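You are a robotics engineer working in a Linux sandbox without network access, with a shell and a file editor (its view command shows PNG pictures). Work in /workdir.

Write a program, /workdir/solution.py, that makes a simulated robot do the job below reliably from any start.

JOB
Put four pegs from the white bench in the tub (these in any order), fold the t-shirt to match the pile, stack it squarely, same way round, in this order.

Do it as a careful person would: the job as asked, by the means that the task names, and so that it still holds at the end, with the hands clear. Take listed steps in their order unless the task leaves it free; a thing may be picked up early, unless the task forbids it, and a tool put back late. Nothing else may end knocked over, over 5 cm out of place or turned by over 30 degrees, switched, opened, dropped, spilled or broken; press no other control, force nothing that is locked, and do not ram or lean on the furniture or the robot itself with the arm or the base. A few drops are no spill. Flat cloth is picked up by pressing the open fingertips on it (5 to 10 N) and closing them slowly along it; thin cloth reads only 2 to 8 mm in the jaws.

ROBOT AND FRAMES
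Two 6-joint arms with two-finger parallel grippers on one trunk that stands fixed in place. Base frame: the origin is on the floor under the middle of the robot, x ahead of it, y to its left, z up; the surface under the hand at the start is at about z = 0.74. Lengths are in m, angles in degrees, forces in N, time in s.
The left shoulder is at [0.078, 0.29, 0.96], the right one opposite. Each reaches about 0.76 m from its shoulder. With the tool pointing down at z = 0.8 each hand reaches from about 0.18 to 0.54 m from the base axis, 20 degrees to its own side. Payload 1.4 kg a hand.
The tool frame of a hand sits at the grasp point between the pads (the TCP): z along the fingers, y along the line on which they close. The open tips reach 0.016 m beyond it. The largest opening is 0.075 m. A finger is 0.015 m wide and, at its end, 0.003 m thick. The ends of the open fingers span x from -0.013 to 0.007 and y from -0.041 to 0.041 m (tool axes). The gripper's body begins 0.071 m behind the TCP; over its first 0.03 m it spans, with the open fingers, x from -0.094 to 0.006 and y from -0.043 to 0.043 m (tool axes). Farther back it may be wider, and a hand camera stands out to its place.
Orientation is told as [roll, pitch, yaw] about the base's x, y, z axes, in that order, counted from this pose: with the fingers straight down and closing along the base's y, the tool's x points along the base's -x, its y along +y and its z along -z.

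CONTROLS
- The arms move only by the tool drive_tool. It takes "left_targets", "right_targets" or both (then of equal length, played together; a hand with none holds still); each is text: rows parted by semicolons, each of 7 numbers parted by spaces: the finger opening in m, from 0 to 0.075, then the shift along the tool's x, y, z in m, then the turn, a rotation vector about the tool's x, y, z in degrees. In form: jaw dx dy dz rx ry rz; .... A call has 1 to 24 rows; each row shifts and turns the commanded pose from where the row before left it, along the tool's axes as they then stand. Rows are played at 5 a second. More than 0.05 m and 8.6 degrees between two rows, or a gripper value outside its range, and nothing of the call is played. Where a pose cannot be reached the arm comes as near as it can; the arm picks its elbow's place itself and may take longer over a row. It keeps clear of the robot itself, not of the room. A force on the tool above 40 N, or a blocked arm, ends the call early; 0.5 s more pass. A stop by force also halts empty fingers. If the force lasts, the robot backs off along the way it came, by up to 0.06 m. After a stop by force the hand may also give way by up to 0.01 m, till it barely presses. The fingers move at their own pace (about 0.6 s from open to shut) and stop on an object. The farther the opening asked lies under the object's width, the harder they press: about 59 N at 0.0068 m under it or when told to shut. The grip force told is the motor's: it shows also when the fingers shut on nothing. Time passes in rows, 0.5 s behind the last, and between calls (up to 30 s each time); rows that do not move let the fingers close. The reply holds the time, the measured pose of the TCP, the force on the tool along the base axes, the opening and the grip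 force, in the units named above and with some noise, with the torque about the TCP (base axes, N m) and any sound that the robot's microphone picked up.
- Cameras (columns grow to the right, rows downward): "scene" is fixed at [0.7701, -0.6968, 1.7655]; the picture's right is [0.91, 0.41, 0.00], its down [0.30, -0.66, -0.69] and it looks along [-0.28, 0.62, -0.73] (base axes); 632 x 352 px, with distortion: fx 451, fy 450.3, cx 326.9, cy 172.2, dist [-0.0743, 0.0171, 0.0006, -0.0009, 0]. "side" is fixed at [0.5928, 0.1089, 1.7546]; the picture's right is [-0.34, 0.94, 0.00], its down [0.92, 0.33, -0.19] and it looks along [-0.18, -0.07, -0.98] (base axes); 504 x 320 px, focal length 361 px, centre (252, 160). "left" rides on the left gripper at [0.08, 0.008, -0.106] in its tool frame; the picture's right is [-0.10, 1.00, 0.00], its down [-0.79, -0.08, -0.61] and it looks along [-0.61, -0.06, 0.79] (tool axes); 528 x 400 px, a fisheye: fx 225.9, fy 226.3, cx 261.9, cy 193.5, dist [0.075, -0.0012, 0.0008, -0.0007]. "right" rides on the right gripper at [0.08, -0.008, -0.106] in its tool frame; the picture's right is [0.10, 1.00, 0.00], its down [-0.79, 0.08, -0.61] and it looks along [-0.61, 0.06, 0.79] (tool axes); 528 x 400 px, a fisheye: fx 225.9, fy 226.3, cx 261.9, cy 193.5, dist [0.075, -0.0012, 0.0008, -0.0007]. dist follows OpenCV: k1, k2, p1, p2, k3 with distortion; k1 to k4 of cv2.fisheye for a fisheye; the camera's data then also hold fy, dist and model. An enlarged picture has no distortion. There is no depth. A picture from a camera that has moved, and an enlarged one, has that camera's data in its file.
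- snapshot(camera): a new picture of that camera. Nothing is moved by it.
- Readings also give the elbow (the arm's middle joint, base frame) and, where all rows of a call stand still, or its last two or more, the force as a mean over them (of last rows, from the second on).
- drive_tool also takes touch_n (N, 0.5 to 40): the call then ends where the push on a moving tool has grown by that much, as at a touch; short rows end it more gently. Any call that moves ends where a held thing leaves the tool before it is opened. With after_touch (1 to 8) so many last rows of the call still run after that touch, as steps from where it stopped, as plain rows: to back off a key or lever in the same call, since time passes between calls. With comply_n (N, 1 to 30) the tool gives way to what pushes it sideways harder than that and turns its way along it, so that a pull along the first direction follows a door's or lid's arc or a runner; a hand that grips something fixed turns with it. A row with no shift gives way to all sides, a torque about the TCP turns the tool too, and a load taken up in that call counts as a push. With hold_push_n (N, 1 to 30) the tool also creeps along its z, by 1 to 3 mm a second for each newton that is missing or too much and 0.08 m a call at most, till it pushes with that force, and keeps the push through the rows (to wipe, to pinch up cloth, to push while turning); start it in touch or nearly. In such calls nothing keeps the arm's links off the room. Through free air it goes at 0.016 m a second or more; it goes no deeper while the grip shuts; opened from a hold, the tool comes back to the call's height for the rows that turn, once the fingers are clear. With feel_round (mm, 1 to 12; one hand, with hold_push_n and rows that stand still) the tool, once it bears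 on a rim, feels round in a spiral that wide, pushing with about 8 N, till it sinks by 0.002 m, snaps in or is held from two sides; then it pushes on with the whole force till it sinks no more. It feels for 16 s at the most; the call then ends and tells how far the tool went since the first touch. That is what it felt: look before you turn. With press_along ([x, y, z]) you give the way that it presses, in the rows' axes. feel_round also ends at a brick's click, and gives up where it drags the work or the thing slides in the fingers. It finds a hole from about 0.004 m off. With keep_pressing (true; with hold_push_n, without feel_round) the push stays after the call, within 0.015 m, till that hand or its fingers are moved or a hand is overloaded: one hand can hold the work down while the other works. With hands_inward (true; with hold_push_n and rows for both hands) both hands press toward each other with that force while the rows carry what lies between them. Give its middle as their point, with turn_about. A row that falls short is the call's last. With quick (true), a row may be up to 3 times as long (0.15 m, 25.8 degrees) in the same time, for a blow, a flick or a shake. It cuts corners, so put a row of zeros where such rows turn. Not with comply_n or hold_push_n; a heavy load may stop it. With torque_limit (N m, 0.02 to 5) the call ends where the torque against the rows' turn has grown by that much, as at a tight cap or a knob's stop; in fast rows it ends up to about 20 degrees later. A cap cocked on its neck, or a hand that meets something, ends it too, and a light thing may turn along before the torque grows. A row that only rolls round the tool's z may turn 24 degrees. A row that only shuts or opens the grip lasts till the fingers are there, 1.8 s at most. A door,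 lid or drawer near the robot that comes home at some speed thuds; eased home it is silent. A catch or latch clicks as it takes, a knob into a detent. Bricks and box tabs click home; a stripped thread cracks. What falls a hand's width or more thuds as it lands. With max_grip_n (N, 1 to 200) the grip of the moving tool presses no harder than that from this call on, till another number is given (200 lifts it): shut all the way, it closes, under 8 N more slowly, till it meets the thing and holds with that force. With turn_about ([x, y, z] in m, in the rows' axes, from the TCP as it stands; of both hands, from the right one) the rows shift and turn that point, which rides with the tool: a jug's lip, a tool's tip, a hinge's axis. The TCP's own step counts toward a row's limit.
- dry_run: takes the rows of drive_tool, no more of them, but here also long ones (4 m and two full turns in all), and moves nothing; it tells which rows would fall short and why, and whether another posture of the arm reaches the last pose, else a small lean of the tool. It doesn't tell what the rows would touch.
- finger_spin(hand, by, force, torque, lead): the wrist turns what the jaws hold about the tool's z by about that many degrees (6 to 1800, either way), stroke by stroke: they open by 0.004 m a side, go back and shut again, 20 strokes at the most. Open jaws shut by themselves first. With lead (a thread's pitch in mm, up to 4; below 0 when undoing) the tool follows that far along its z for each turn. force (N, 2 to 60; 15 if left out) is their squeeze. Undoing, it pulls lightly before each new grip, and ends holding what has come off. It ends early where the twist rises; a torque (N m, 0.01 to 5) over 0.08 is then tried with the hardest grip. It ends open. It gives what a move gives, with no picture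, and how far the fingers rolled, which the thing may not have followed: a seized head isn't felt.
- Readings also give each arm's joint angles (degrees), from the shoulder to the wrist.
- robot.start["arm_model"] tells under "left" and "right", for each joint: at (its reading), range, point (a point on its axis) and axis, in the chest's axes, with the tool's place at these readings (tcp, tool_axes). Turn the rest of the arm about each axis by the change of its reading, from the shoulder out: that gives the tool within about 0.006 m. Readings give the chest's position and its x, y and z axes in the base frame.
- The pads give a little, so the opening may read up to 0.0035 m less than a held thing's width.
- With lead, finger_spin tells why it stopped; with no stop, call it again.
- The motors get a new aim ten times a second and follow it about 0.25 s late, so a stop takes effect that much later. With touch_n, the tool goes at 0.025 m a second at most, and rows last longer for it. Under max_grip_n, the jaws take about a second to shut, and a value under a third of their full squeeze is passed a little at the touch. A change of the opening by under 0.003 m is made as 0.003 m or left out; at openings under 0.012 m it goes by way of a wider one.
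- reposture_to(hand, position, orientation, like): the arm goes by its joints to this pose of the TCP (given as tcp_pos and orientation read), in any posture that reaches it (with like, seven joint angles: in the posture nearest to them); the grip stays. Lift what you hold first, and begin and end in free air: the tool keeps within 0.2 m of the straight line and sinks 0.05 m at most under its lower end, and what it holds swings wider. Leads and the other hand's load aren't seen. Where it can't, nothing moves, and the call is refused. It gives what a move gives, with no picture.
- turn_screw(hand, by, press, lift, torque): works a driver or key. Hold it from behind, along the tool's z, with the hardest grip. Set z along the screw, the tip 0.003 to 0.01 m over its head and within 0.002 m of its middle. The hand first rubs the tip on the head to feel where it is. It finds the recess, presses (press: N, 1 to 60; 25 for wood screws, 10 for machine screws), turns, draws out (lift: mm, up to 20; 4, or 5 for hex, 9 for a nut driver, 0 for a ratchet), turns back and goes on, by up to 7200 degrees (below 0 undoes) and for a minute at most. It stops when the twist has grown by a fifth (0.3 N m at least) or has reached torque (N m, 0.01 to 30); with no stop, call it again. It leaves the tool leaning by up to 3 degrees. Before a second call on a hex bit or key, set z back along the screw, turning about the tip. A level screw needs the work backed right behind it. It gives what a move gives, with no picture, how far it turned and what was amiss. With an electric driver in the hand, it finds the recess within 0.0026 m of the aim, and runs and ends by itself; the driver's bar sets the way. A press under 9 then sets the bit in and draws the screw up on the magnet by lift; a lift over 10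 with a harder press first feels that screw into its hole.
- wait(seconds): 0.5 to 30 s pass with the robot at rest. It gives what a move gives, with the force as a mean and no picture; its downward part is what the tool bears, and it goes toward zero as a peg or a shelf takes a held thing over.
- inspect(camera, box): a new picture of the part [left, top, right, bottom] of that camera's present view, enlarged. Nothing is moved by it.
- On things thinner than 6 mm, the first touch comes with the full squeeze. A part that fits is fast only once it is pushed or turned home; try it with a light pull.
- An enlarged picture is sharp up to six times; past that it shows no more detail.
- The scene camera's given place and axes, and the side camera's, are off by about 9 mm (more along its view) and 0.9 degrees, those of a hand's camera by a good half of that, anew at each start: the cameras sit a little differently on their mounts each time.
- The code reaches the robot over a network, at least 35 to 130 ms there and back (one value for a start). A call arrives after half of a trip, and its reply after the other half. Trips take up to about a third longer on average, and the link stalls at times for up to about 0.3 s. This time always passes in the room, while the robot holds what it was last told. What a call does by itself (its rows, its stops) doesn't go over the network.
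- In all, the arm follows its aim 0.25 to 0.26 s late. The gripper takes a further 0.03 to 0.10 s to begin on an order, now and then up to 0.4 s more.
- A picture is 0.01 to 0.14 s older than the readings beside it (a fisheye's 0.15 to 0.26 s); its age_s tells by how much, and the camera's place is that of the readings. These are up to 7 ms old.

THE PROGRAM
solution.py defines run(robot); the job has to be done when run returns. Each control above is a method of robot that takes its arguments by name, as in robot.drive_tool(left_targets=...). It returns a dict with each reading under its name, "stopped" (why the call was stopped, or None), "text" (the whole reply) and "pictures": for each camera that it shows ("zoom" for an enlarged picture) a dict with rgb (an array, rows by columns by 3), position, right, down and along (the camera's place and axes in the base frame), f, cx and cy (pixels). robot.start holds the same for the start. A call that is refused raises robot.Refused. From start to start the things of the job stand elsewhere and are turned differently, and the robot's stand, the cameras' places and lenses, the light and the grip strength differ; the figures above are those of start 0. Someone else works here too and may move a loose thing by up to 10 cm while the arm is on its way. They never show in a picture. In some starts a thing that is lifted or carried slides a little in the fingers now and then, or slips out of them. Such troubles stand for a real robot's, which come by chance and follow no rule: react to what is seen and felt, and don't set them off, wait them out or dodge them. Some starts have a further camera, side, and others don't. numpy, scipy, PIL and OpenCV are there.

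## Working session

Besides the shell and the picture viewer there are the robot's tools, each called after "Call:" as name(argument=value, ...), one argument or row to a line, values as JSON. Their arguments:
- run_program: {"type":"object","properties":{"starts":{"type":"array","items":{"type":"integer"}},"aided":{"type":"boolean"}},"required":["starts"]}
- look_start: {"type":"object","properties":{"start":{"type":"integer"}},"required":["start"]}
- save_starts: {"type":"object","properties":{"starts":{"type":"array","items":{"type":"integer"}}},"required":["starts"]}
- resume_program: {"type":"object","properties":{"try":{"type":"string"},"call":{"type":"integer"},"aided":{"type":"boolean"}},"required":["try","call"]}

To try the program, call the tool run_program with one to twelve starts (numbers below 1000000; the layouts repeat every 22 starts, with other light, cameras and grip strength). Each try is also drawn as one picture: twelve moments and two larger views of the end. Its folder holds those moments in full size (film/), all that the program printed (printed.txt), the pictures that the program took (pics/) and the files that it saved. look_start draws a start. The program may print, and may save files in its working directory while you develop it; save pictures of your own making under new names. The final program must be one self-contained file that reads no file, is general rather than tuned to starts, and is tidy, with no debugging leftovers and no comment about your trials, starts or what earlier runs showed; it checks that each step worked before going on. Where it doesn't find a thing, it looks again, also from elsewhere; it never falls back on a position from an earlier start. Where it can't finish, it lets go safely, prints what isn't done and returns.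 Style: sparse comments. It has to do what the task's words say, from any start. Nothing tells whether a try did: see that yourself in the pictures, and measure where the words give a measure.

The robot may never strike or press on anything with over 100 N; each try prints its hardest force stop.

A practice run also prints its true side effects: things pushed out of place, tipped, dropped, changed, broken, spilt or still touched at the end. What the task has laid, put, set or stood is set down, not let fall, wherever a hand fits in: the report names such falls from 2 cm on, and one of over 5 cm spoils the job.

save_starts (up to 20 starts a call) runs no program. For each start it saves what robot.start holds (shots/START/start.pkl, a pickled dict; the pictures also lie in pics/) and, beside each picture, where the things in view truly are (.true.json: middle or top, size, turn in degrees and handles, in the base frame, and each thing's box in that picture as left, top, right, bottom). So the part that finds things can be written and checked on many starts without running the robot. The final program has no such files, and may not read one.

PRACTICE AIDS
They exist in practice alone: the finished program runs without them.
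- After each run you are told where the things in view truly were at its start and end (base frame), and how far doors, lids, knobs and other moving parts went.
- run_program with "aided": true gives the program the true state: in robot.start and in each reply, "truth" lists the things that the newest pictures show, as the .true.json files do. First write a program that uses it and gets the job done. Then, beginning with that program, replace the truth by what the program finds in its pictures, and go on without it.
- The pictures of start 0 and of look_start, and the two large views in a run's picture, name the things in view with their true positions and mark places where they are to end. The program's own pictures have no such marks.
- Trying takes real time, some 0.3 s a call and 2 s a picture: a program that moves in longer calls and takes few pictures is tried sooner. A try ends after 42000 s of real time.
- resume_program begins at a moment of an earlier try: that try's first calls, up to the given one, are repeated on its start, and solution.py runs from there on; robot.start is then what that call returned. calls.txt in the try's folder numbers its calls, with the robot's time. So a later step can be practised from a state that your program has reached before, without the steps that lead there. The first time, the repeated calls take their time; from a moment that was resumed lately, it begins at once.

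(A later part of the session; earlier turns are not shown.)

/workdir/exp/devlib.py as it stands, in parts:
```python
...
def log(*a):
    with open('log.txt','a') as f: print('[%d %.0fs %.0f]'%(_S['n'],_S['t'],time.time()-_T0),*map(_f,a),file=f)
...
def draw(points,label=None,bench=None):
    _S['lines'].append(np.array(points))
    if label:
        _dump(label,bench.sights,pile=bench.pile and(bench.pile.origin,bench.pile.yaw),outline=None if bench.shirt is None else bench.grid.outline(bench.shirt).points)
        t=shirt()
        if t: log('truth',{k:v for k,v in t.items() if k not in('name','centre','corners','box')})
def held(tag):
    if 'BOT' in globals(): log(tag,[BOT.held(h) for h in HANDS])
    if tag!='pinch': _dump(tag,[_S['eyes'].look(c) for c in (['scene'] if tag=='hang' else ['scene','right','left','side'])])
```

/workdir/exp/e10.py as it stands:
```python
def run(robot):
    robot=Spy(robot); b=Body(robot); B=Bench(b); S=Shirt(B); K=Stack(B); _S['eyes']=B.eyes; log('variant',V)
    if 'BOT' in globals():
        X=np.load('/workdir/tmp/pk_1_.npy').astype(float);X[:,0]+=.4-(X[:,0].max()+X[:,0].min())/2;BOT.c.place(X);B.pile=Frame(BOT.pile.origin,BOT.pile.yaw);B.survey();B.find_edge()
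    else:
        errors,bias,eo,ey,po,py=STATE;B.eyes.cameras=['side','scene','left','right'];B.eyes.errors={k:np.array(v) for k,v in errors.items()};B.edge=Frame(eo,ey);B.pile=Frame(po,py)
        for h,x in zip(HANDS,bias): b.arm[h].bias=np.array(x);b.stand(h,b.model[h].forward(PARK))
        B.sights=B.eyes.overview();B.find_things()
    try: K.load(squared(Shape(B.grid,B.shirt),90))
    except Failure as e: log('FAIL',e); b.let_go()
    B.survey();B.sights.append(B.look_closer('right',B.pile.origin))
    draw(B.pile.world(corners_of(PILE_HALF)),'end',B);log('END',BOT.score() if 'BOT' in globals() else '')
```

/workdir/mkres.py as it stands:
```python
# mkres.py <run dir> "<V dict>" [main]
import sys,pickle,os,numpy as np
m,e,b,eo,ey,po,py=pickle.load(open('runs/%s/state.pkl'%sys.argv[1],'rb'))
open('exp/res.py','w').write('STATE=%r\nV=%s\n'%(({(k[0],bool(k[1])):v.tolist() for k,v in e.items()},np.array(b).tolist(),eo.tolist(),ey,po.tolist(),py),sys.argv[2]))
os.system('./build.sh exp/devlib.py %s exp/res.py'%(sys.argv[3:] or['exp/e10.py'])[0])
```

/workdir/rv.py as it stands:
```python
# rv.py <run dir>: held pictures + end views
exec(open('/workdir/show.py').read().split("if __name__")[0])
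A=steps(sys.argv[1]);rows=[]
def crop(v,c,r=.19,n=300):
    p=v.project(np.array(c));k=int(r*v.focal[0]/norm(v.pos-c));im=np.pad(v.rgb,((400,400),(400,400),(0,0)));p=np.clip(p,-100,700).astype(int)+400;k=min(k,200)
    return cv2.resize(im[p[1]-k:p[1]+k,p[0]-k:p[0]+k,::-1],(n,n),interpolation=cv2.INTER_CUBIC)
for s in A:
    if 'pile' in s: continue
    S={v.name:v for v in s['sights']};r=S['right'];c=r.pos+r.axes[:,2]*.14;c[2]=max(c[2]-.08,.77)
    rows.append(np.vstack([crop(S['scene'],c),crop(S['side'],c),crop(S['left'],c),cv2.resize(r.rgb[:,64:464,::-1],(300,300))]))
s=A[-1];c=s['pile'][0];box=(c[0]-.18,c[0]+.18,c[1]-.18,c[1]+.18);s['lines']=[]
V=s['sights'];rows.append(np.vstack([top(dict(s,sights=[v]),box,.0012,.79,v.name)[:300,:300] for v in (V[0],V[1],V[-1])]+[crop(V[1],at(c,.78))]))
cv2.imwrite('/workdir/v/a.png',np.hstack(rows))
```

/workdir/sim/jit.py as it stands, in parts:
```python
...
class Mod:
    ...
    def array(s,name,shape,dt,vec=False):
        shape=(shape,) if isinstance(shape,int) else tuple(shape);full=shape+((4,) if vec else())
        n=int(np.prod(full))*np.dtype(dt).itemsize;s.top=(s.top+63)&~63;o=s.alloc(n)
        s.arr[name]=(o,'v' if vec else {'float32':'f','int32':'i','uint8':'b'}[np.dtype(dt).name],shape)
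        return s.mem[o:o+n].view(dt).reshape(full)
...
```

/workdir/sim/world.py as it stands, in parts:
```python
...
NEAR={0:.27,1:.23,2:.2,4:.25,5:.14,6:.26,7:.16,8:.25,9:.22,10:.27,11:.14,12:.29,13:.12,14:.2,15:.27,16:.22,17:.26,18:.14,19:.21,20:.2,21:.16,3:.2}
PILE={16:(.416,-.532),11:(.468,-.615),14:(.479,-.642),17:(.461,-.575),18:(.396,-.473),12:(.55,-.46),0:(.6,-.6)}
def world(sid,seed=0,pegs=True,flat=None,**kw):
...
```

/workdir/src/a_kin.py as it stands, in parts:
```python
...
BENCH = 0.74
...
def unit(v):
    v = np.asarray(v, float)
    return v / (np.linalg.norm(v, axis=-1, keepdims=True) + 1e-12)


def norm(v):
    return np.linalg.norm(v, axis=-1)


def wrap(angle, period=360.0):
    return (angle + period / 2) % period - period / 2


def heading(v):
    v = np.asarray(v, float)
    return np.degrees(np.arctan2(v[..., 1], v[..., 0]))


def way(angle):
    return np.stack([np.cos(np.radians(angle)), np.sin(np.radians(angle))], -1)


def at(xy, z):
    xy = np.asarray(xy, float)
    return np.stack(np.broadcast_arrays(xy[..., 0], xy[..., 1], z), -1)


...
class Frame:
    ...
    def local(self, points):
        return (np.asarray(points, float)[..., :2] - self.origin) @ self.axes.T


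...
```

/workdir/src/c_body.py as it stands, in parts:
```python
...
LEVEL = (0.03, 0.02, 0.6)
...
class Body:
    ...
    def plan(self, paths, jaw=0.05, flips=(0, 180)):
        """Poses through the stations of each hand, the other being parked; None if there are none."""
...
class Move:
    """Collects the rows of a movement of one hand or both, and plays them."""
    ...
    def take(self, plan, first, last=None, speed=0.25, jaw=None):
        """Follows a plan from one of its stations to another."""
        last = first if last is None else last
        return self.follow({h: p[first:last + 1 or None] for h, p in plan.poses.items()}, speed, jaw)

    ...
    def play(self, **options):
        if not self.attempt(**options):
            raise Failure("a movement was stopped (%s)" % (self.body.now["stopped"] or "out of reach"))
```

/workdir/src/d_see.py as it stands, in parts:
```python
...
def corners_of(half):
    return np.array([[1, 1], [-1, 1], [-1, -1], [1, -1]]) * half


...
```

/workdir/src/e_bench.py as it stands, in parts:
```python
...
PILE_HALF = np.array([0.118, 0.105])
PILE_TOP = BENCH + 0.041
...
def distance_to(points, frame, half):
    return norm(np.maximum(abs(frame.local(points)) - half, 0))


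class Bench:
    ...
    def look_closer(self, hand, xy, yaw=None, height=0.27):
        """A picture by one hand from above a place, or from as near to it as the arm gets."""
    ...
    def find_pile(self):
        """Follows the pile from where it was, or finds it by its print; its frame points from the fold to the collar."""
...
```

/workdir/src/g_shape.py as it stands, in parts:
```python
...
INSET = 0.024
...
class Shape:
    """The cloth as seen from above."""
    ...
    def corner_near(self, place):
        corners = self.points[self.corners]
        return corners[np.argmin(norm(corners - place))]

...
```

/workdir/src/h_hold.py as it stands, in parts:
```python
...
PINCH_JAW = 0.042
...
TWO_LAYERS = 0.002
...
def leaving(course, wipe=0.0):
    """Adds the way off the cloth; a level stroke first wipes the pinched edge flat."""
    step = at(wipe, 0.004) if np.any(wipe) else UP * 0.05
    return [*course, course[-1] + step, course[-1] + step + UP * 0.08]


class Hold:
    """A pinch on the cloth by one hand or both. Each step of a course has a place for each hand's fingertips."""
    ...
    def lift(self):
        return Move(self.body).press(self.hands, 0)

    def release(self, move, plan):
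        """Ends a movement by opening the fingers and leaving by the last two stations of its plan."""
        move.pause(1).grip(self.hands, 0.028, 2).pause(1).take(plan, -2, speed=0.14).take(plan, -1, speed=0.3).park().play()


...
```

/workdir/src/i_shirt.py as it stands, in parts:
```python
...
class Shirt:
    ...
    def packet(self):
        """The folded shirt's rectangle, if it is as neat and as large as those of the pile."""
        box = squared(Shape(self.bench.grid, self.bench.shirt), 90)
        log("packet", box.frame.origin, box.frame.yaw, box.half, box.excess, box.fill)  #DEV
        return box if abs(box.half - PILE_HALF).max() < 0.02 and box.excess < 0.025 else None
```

View /workdir/v/a.png

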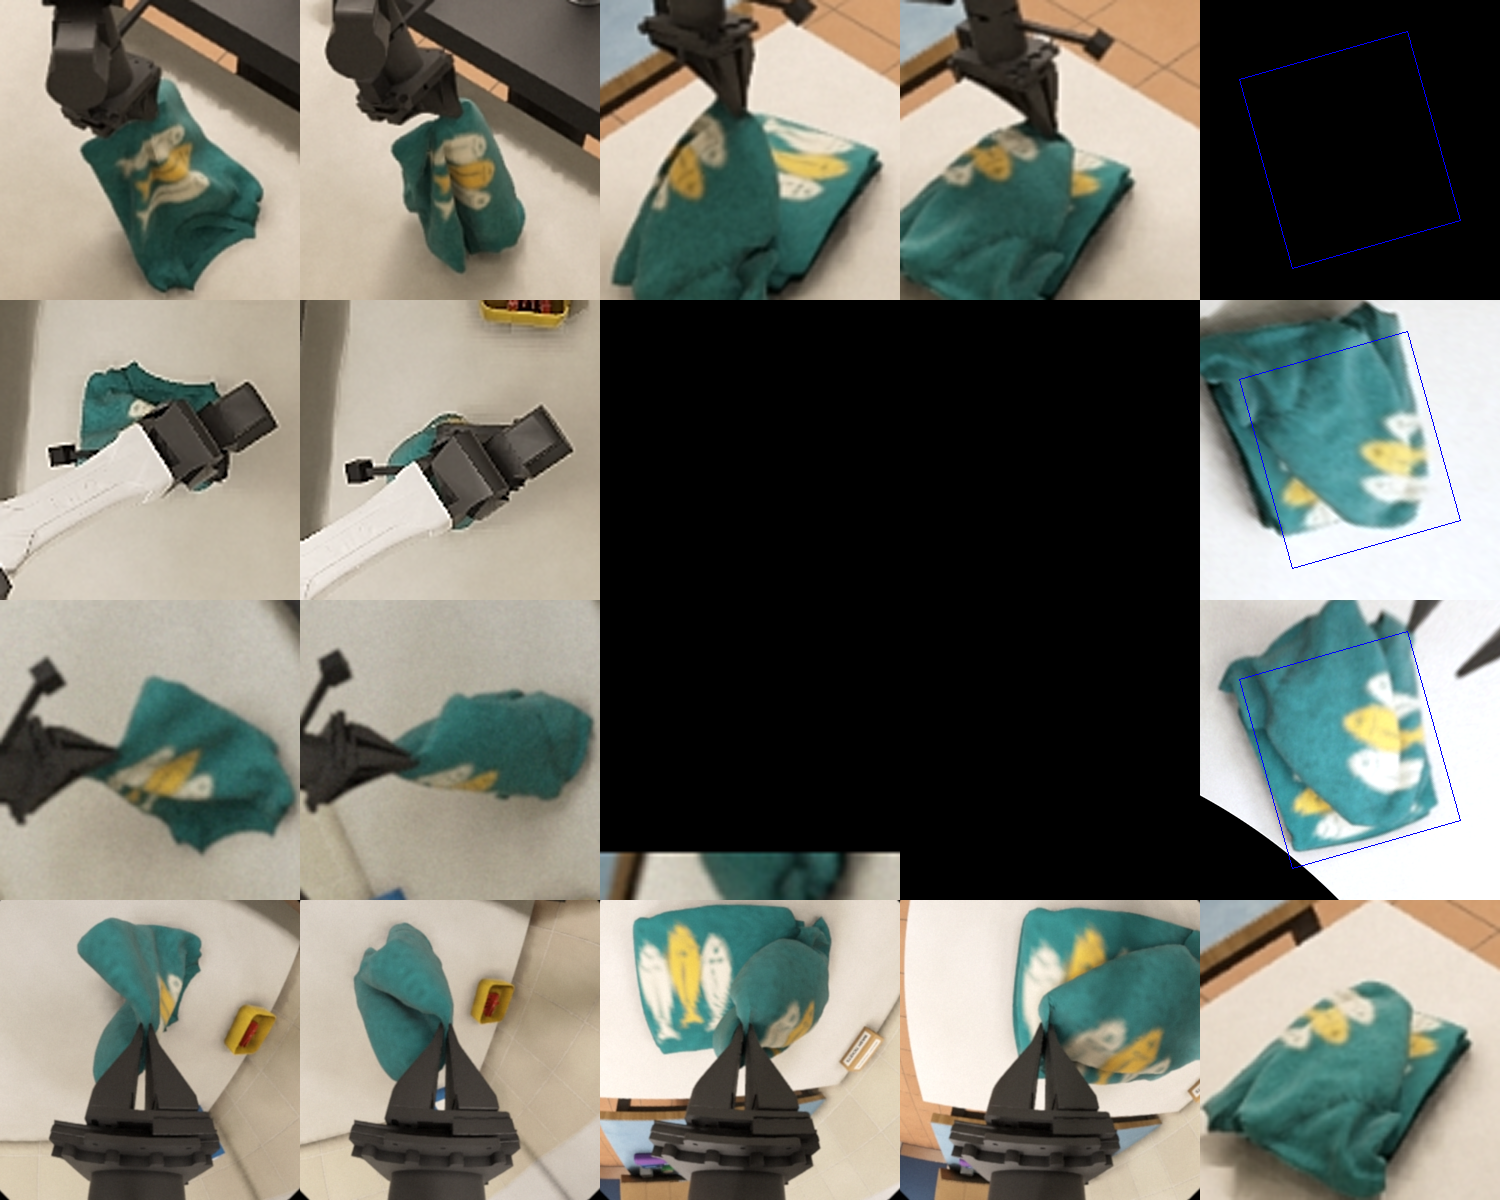

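```bash
cd /workdir; cp src/j_stack.py old/j_stack_F.py
cat > src/j_stack.py <<'EOF'
# ---------------------------------------------------------------- stacking

TOWING = (0.1, 0.008, 0.008)


def towpath(packet, pile, grip, goal):
    """Places for the gripped spot, and how far the packet has turned at each; it follows like a trailer."""
    drawbar = norm(grip) + (PILE_HALF @ PILE_HALF) / 3 / norm(grip)
    headings = way(np.array([packet.yaw, pile.yaw]) + heading(grip) + [0, V.get("over", 0)])
    first, last = np.array([packet.world(grip), pile.world(goal)]) - drawbar * headings
    handles = norm(last - first) * np.array(V.get("handles", (0.25, 0.2)))
    knots = np.array([first, first + handles[0] * headings[0], last - handles[1] * headings[1], last])
    share = np.linspace(0, 1, 200)[:, None]
    axle = sum(weight * share ** k * (1 - share) ** (3 - k) * knots[k] for k, weight in enumerate((1, 3, 3, 1)))
    ahead = unit(np.gradient(axle, axis=0))
    track = axle + drawbar * ahead
    done = np.r_[0, np.cumsum(norm(np.diff(track, axis=0)))]
    marks = np.searchsorted(done, np.linspace(0, done[-1] - 1e-6, 15))
    return track[marks], wrap(heading(ahead[marks]) - heading(ahead[0]))


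class Stack:
    """Tows the packet by a corner of its fold up onto the pile; it never hangs, so it stays folded."""

    def __init__(self, bench):
        self.bench, self.body = bench, bench.body

    def load(self, packet):
        bench, frame, inset = self.bench, packet.frame, V.get("inset", 0.035)
        shape = Shape(bench.grid, bench.shirt)
        pinch = shape.pinch(shape.corner_near(frame.world(-packet.half)), inset)
        grip = frame.local(pinch.point)
        bench.sights.append(bench.look_closer("right", bench.pile.origin))
        bench.find_pile()
        pile, up = bench.pile, V.get("up", 0.025)
        track, turns = towpath(frame, pile, grip, grip)
        log("pile", pile.origin, pile.yaw, bench.pile_fit, grip, pile.local(track).tolist(), turns)  #DEV
        heights = np.interp(distance_to(track, pile, PILE_HALF), [0.05, 0.12], [PILE_TOP + up, BENCH + 0.018])
        heights[-1] = PILE_TOP + 0.015
        course = leaving(at(track, heights)[:, None], V.get("swipe", 0.015) * way(pinch.outward + turns[-1]))
        hold = Hold(self.body, [pinch], course, ["right"], np.r_[turns, turns[-1], turns[-1]], LEVEL, TOWING, jaw=PINCH_JAW + inset - INSET)
        log("tow", hold.plan and (hold.plan.cost, [p[1][:, 2] for p in hold.plan.poses["right"][::4]]))  #DEV
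        draw(frame.world(corners_of(packet.half))); draw(np.array(course)[:, 0], "tow", bench)  #DEV
        hold.pinch(TWO_LAYERS)
        bench.pile_covered = True
        speed = V.get("tow", 0.18)
        hold.lift().take(hold.plan, 0, 8, speed=speed).play(); held("carry")  #DEV
        Move(self.body).take(hold.plan, 9, 10, speed=speed).play(); held("carry")  #DEV
        Move(self.body).take(hold.plan, 11, 12, speed=speed).play(); held("carry")  #DEV
        Move(self.body).take(hold.plan, 13, -3, speed=speed).play(); held("carry")  #DEV
        hold.release(Move(self.body), hold.plan)
EOF
export OPENBLAS_NUM_THREADS=1; python3 mkres.py 020_start5 "{}"; sed -i 's/^PILE={16/PILE={5:(.4,-.61),16/' sim/world.py; cd sim; python3 go.py 5:0 11:1 pegs=False; cd ..; grep -h "tow\|END\|FAIL\|pile \[" tmp/w/5_0/log.txt tmp/w/11_1/log.txt | cut -c1-700
```

```text
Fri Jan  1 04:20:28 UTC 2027
5:0 t=26/33 pegs 0 tub 0.000 0 pile 0.000 [] 0 []
11:1 t=26/33 pegs 0 tub 0.000 0 pile 0.000 [] 0 []
[7 5s 2] pile [ 0.401 -0.612] 10.9801 0.8144 [-0.084 -0.07 ] [[0.1931, 0.6304], [0.1842, 0.5694], [0.1794, 0.5079], [0.1759, 0.4497], [0.1716, 0.3881], [0.1659, 0.3287], [0.1589, 0.273], [0.1488, 0.2126], [0.1359, 0.1535], [0.1196, 0.0969], [0.0976, 0.0404], [0.0678, -0.0125], [0.0295, -0.054], [-0.0244, -0.0782], [-0.0829, -0.0716]] [  0.     -9.635 -15.779 -19.777 -23.05  -25.72  -28.028 -30.494 -33.06  -35.883 -39.444 -44.295 -51.028 -62.065 -76.96 ]
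[7 5s 2] tow [0.3474, [array([ 0.201,  0.186, -0.962]), array([ 0.094,  0.021, -0.995]), array([ 0.101, -0.031, -0.994]), array([ 0.176, -0.145, -0.974]), array([ 0.103, -0.184, -0.978])]]
[35 26s 33] END {'edges': [0.001, -0.031, -0.007, 0.058], 'size': [0.251, 0.204], 'yaw': 16, 'fill': 0.73, 'neck': [0.041, -0.099], 'up': True, 'z': [0.75, 0.841]}
[7 5s 2] pile [ 0.47  -0.617] -8.1703 0.8139 [-0.084 -0.07 ] [[-0.0971, 0.6504], [-0.0694, 0.5877], [-0.0389, 0.5275], [-0.0073, 0.4649], [0.0204, 0.4067], [0.0473, 0.3456], [0.072, 0.2828], [0.0932, 0.2194], [0.1105, 0.1518], [0.12, 0.0862], [0.1181, 0.0203], [0.0962, -0.0416], [0.0432, -0.0855], [-0.022, -0.0923], [-0.0823, -0.0723]] [  0.     -6.573 -10.215 -12.915 -15.018 -17.075 -19.226 -21.613 -24.652 -28.5   -34.144 -43.298 -58.606 -76.668 -94.919]
[7 5s 2] tow [0.7432, [array([ 0.182,  0.171, -0.968]), array([ 0.17 ,  0.024, -0.985]), array([ 0.373, -0.093, -0.923]), array([ 0.346, -0.351, -0.87 ]), array([ 0.067, -0.254, -0.965])]]
[35 26s 33] END {'edges': [0.015, -0.084, -0.017, 0.08], 'size': [0.232, 0.212], 'yaw': -5, 'fill': 0.78, 'neck': [0.052, -0.134], 'up': True, 'z': [0.741, 0.839]}
```

Call:
resume_program(
  try="020_start5",
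  call=199,
)

```text
start 5: the program ran to its end; ended at 350 s after 34 calls; force stops 0; side effects: none; picture: runs/022_start5/film.png
truly, at the start (base frame, m): peg middle [0.22, 0.295, 0.748], turned 170.0 degrees; peg tub top [0.354, 0.179, 0.744], turned 111.0 degrees; peg middle [0.492, 0.023, 0.748], turned 175.0 degrees; peg middle [0.627, 0.074, 0.748], turned -61.0 degrees; peg middle [0.709, -0.144, 0.748], turned -122.0 degrees; teal t-shirt middle [0.353, -0.231, 0.77], its own corners (two of the hem, then the upper outer ends) [[0.272, -0.234, 0.742], [0.35, -0.262, 0.745], [0.365, -0.317, 0.741], [0.274, -0.162, 0.741]], the middle of its top edge [0.454, -0.227, 0.749], 17% lying open; tub middle [0.354, 0.179, 0.765], turned 111.0 degrees
truly, at the end (base frame, m): peg middle [0.515, 0.363, 0.752], turned 95.0 degrees; peg tub top [0.483, 0.371, 0.744], turned 179.0 degrees; peg middle [0.469, 0.361, 0.752], turned 87.0 degrees; peg middle [0.493, 0.378, 0.752], turned -93.0 degrees; peg middle [0.496, 0.373, 0.768], turned -9.0 degrees; teal t-shirt middle [0.401, -0.605, 0.794], its own corners (two of the hem, then the upper outer ends) [[0.468, -0.534, 0.791], [0.486, -0.626, 0.793], [0.405, -0.596, 0.786], [0.449, -0.61, 0.801]], the middle of its top edge [0.528, -0.592, 0.774], 29% lying open; folded teal t-shirt middle [0.4, -0.606, 0.771], turned -71.0 degrees; folded teal t-shirt middle [0.402, -0.609, 0.75], turned -74.0 degrees
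```

```bash
cd /workdir; export OPENBLAS_NUM_THREADS=1; d=$(ls -d runs/*_start5 | tail -1); cut -c1-550 $d/log.txt; python3 rv.py $d
```

```text
[0 0s 1] variant {}
[4 0s 7] seen [['tub', array([0.482, 0.375]), -180], ['pile', array([ 0.408, -0.607]), 17]] 0.8239
[6 329s 17] pile [ 0.397 -0.616] 16.6014 0.8396 [-0.093 -0.075] [[0.2349, 0.5642], [0.2185, 0.5091], [0.206, 0.452], [0.1962, 0.3988], [0.1857, 0.3426], [0.1747, 0.2884], [0.1618, 0.2333], [0.1467, 0.1783], [0.1293, 0.1246], [0.1091, 0.0732], [0.0838, 0.0222], [0.0543, -0.0224], [0.0136, -0.0621], [-0.0375, -0.0831], [-0.0914, -0.0762]] [  0.    -10.442 -17.612 -22.194 -25.856 -28.762 -31.402 -33.932 -36.493 -39.235 -42.604 -46.74  -53.155 -62.982 -76.351]
[6 329s 17] tow [0.2072, [array([ 0.11 ,  0.116, -0.987]), array([ 0.067,  0.01 , -0.998]), array([ 0.085, -0.033, -0.996]), array([ 0.175, -0.156, -0.972]), array([ 0.127, -0.222, -0.967])]]
[7 334s 101] pinched [[0.4738, -0.0118, 0.7469]] [0.0064] [10.1]
[32 347s 441] seen [['tub', array([0.482, 0.373]), 0], ['pile', array([ 0.397, -0.616]), 17]] 0.8396
[34 350s 448] END 
```

View /workdir/v/a.png

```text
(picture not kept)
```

```bash
cd /workdir; cp src/j_stack.py old/j_stack_C022.py; ls runs/022_start5/film runs/022_start5/pics | tail -50 | tr '\n' ' '; python3 -c "
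import cv2,glob,numpy as np
F=sorted(glob.glob('runs/022_start5/film/*'))
print([(f,cv2.imread(f).shape) for f in F[-3:]])
P=sorted(glob.glob('runs/022_start5/pics/*right.png'))
a=cv2.resize(cv2.imread(P[-1])[:260,130:400],None,fx=3,fy=3,interpolation=cv2.INTER_CUBIC)
ims=[cv2.imread(f) for f in F[-2:]]
ims=[cv2.resize(i,(int(i.shape[1]*390/i.shape[0]),390)) for i in ims];w=min(i.shape[1] for i in ims)
cv2.imwrite('v/a.png',np.hstack([a,np.vstack([i[:,:w] for i in ims])]))"
```

```text
238_scene.json 238_scene.png 239_left.json 239_left.png 240_right.json 240_right.png 242_right.json 242_right.png 245_scene.json 245_scene.png 246_right.json 246_right.png 247_left.json 247_left.png 248_side.json 248_side.png 250_scene.json 250_scene.png 251_right.json 251_right.png 252_left.json 252_left.png 253_side.json 253_side.png 255_scene.json 255_scene.png 256_right.json 256_right.png 257_left.json 257_left.png 258_side.json 258_side.png 260_scene.json 260_scene.png 261_right.json 261_right.png 262_left.json 262_left.png 263_side.json 263_side.png 265_side.json 265_side.png 266_scene.json 266_scene.png 267_left.json 267_left.png 268_right.json 268_right.png 270_right.json 270_right.png [('runs/022_start5/film/09_347s.png', (400, 640, 3)), ('runs/022_start5/film/10_347s.png', (400, 640, 3)), ('runs/022_start5/film/11_350s.png', (400, 640, 3))]
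```

View /workdir/v/a.png

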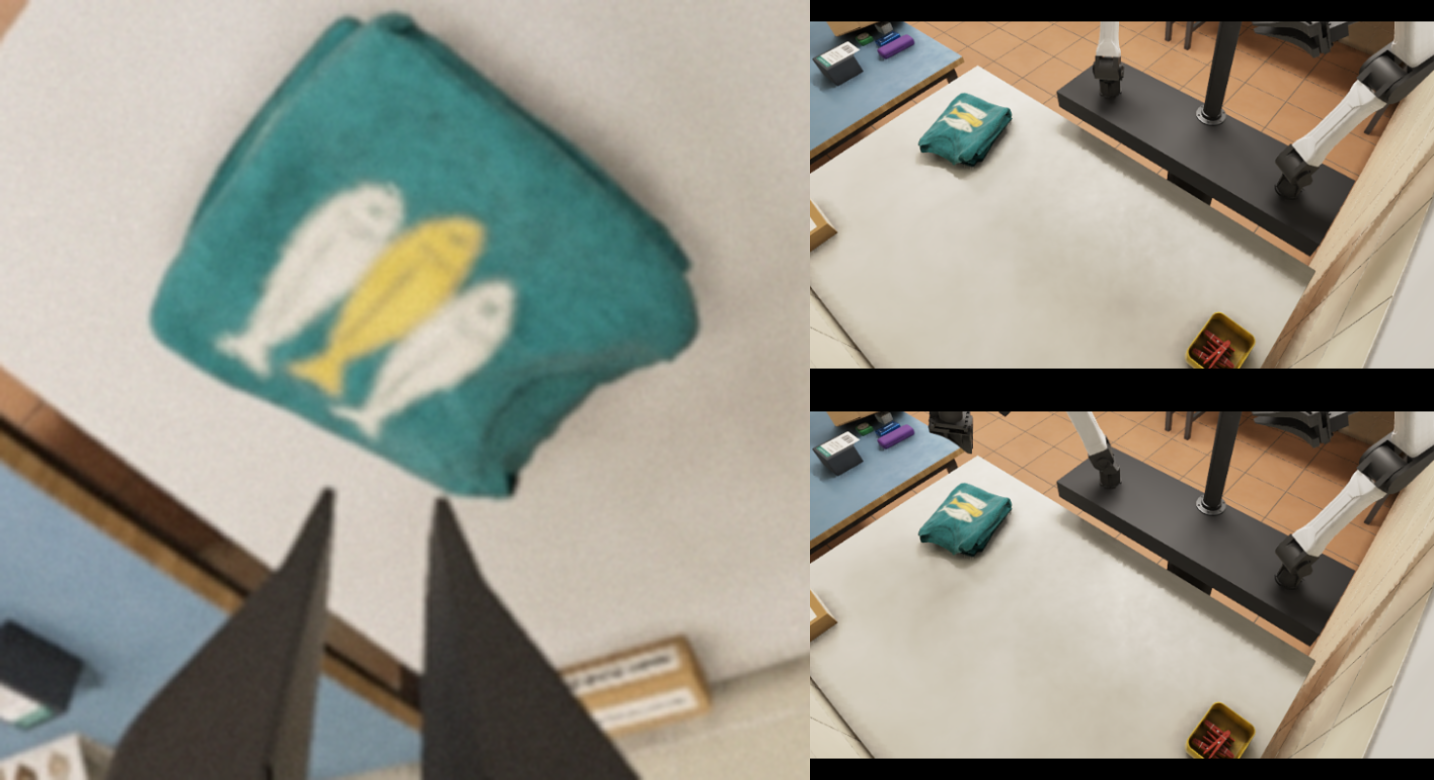

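```bash
cd /workdir; ls; wc -l src/*.py exp/*.py
```

```text
__pycache__
build.sh
dev.py
exp
fake.py
faketest.py
mkres.py
mkwhich.py
mont.py
old
pics
runs
rv.py
shots
show.py
sim
solution.py
src
start0
tmp
v
   183 src/a_kin.py
    58 src/b_cam.py
   353 src/c_body.py
   303 src/d_see.py
   188 src/e_bench.py
   177 src/f_pegs.py
   113 src/g_shape.py
   106 src/h_hold.py
   199 src/i_shirt.py
    51 src/j_stack.py
    23 exp/cal.py
    23 exp/cal2.py
    43 exp/devlib.py
    26 exp/e1.py
    12 exp/e10.py
    50 exp/e2.py
    26 exp/e3.py
   143 exp/e4.py
    50 exp/e5.py
    19 exp/e6.py
    16 exp/e7.py
    41 exp/e8.py
    55 exp/e9.py
    30 exp/pnp.py
     2 exp/res.py
     4 exp/which.py
  2294 total
```

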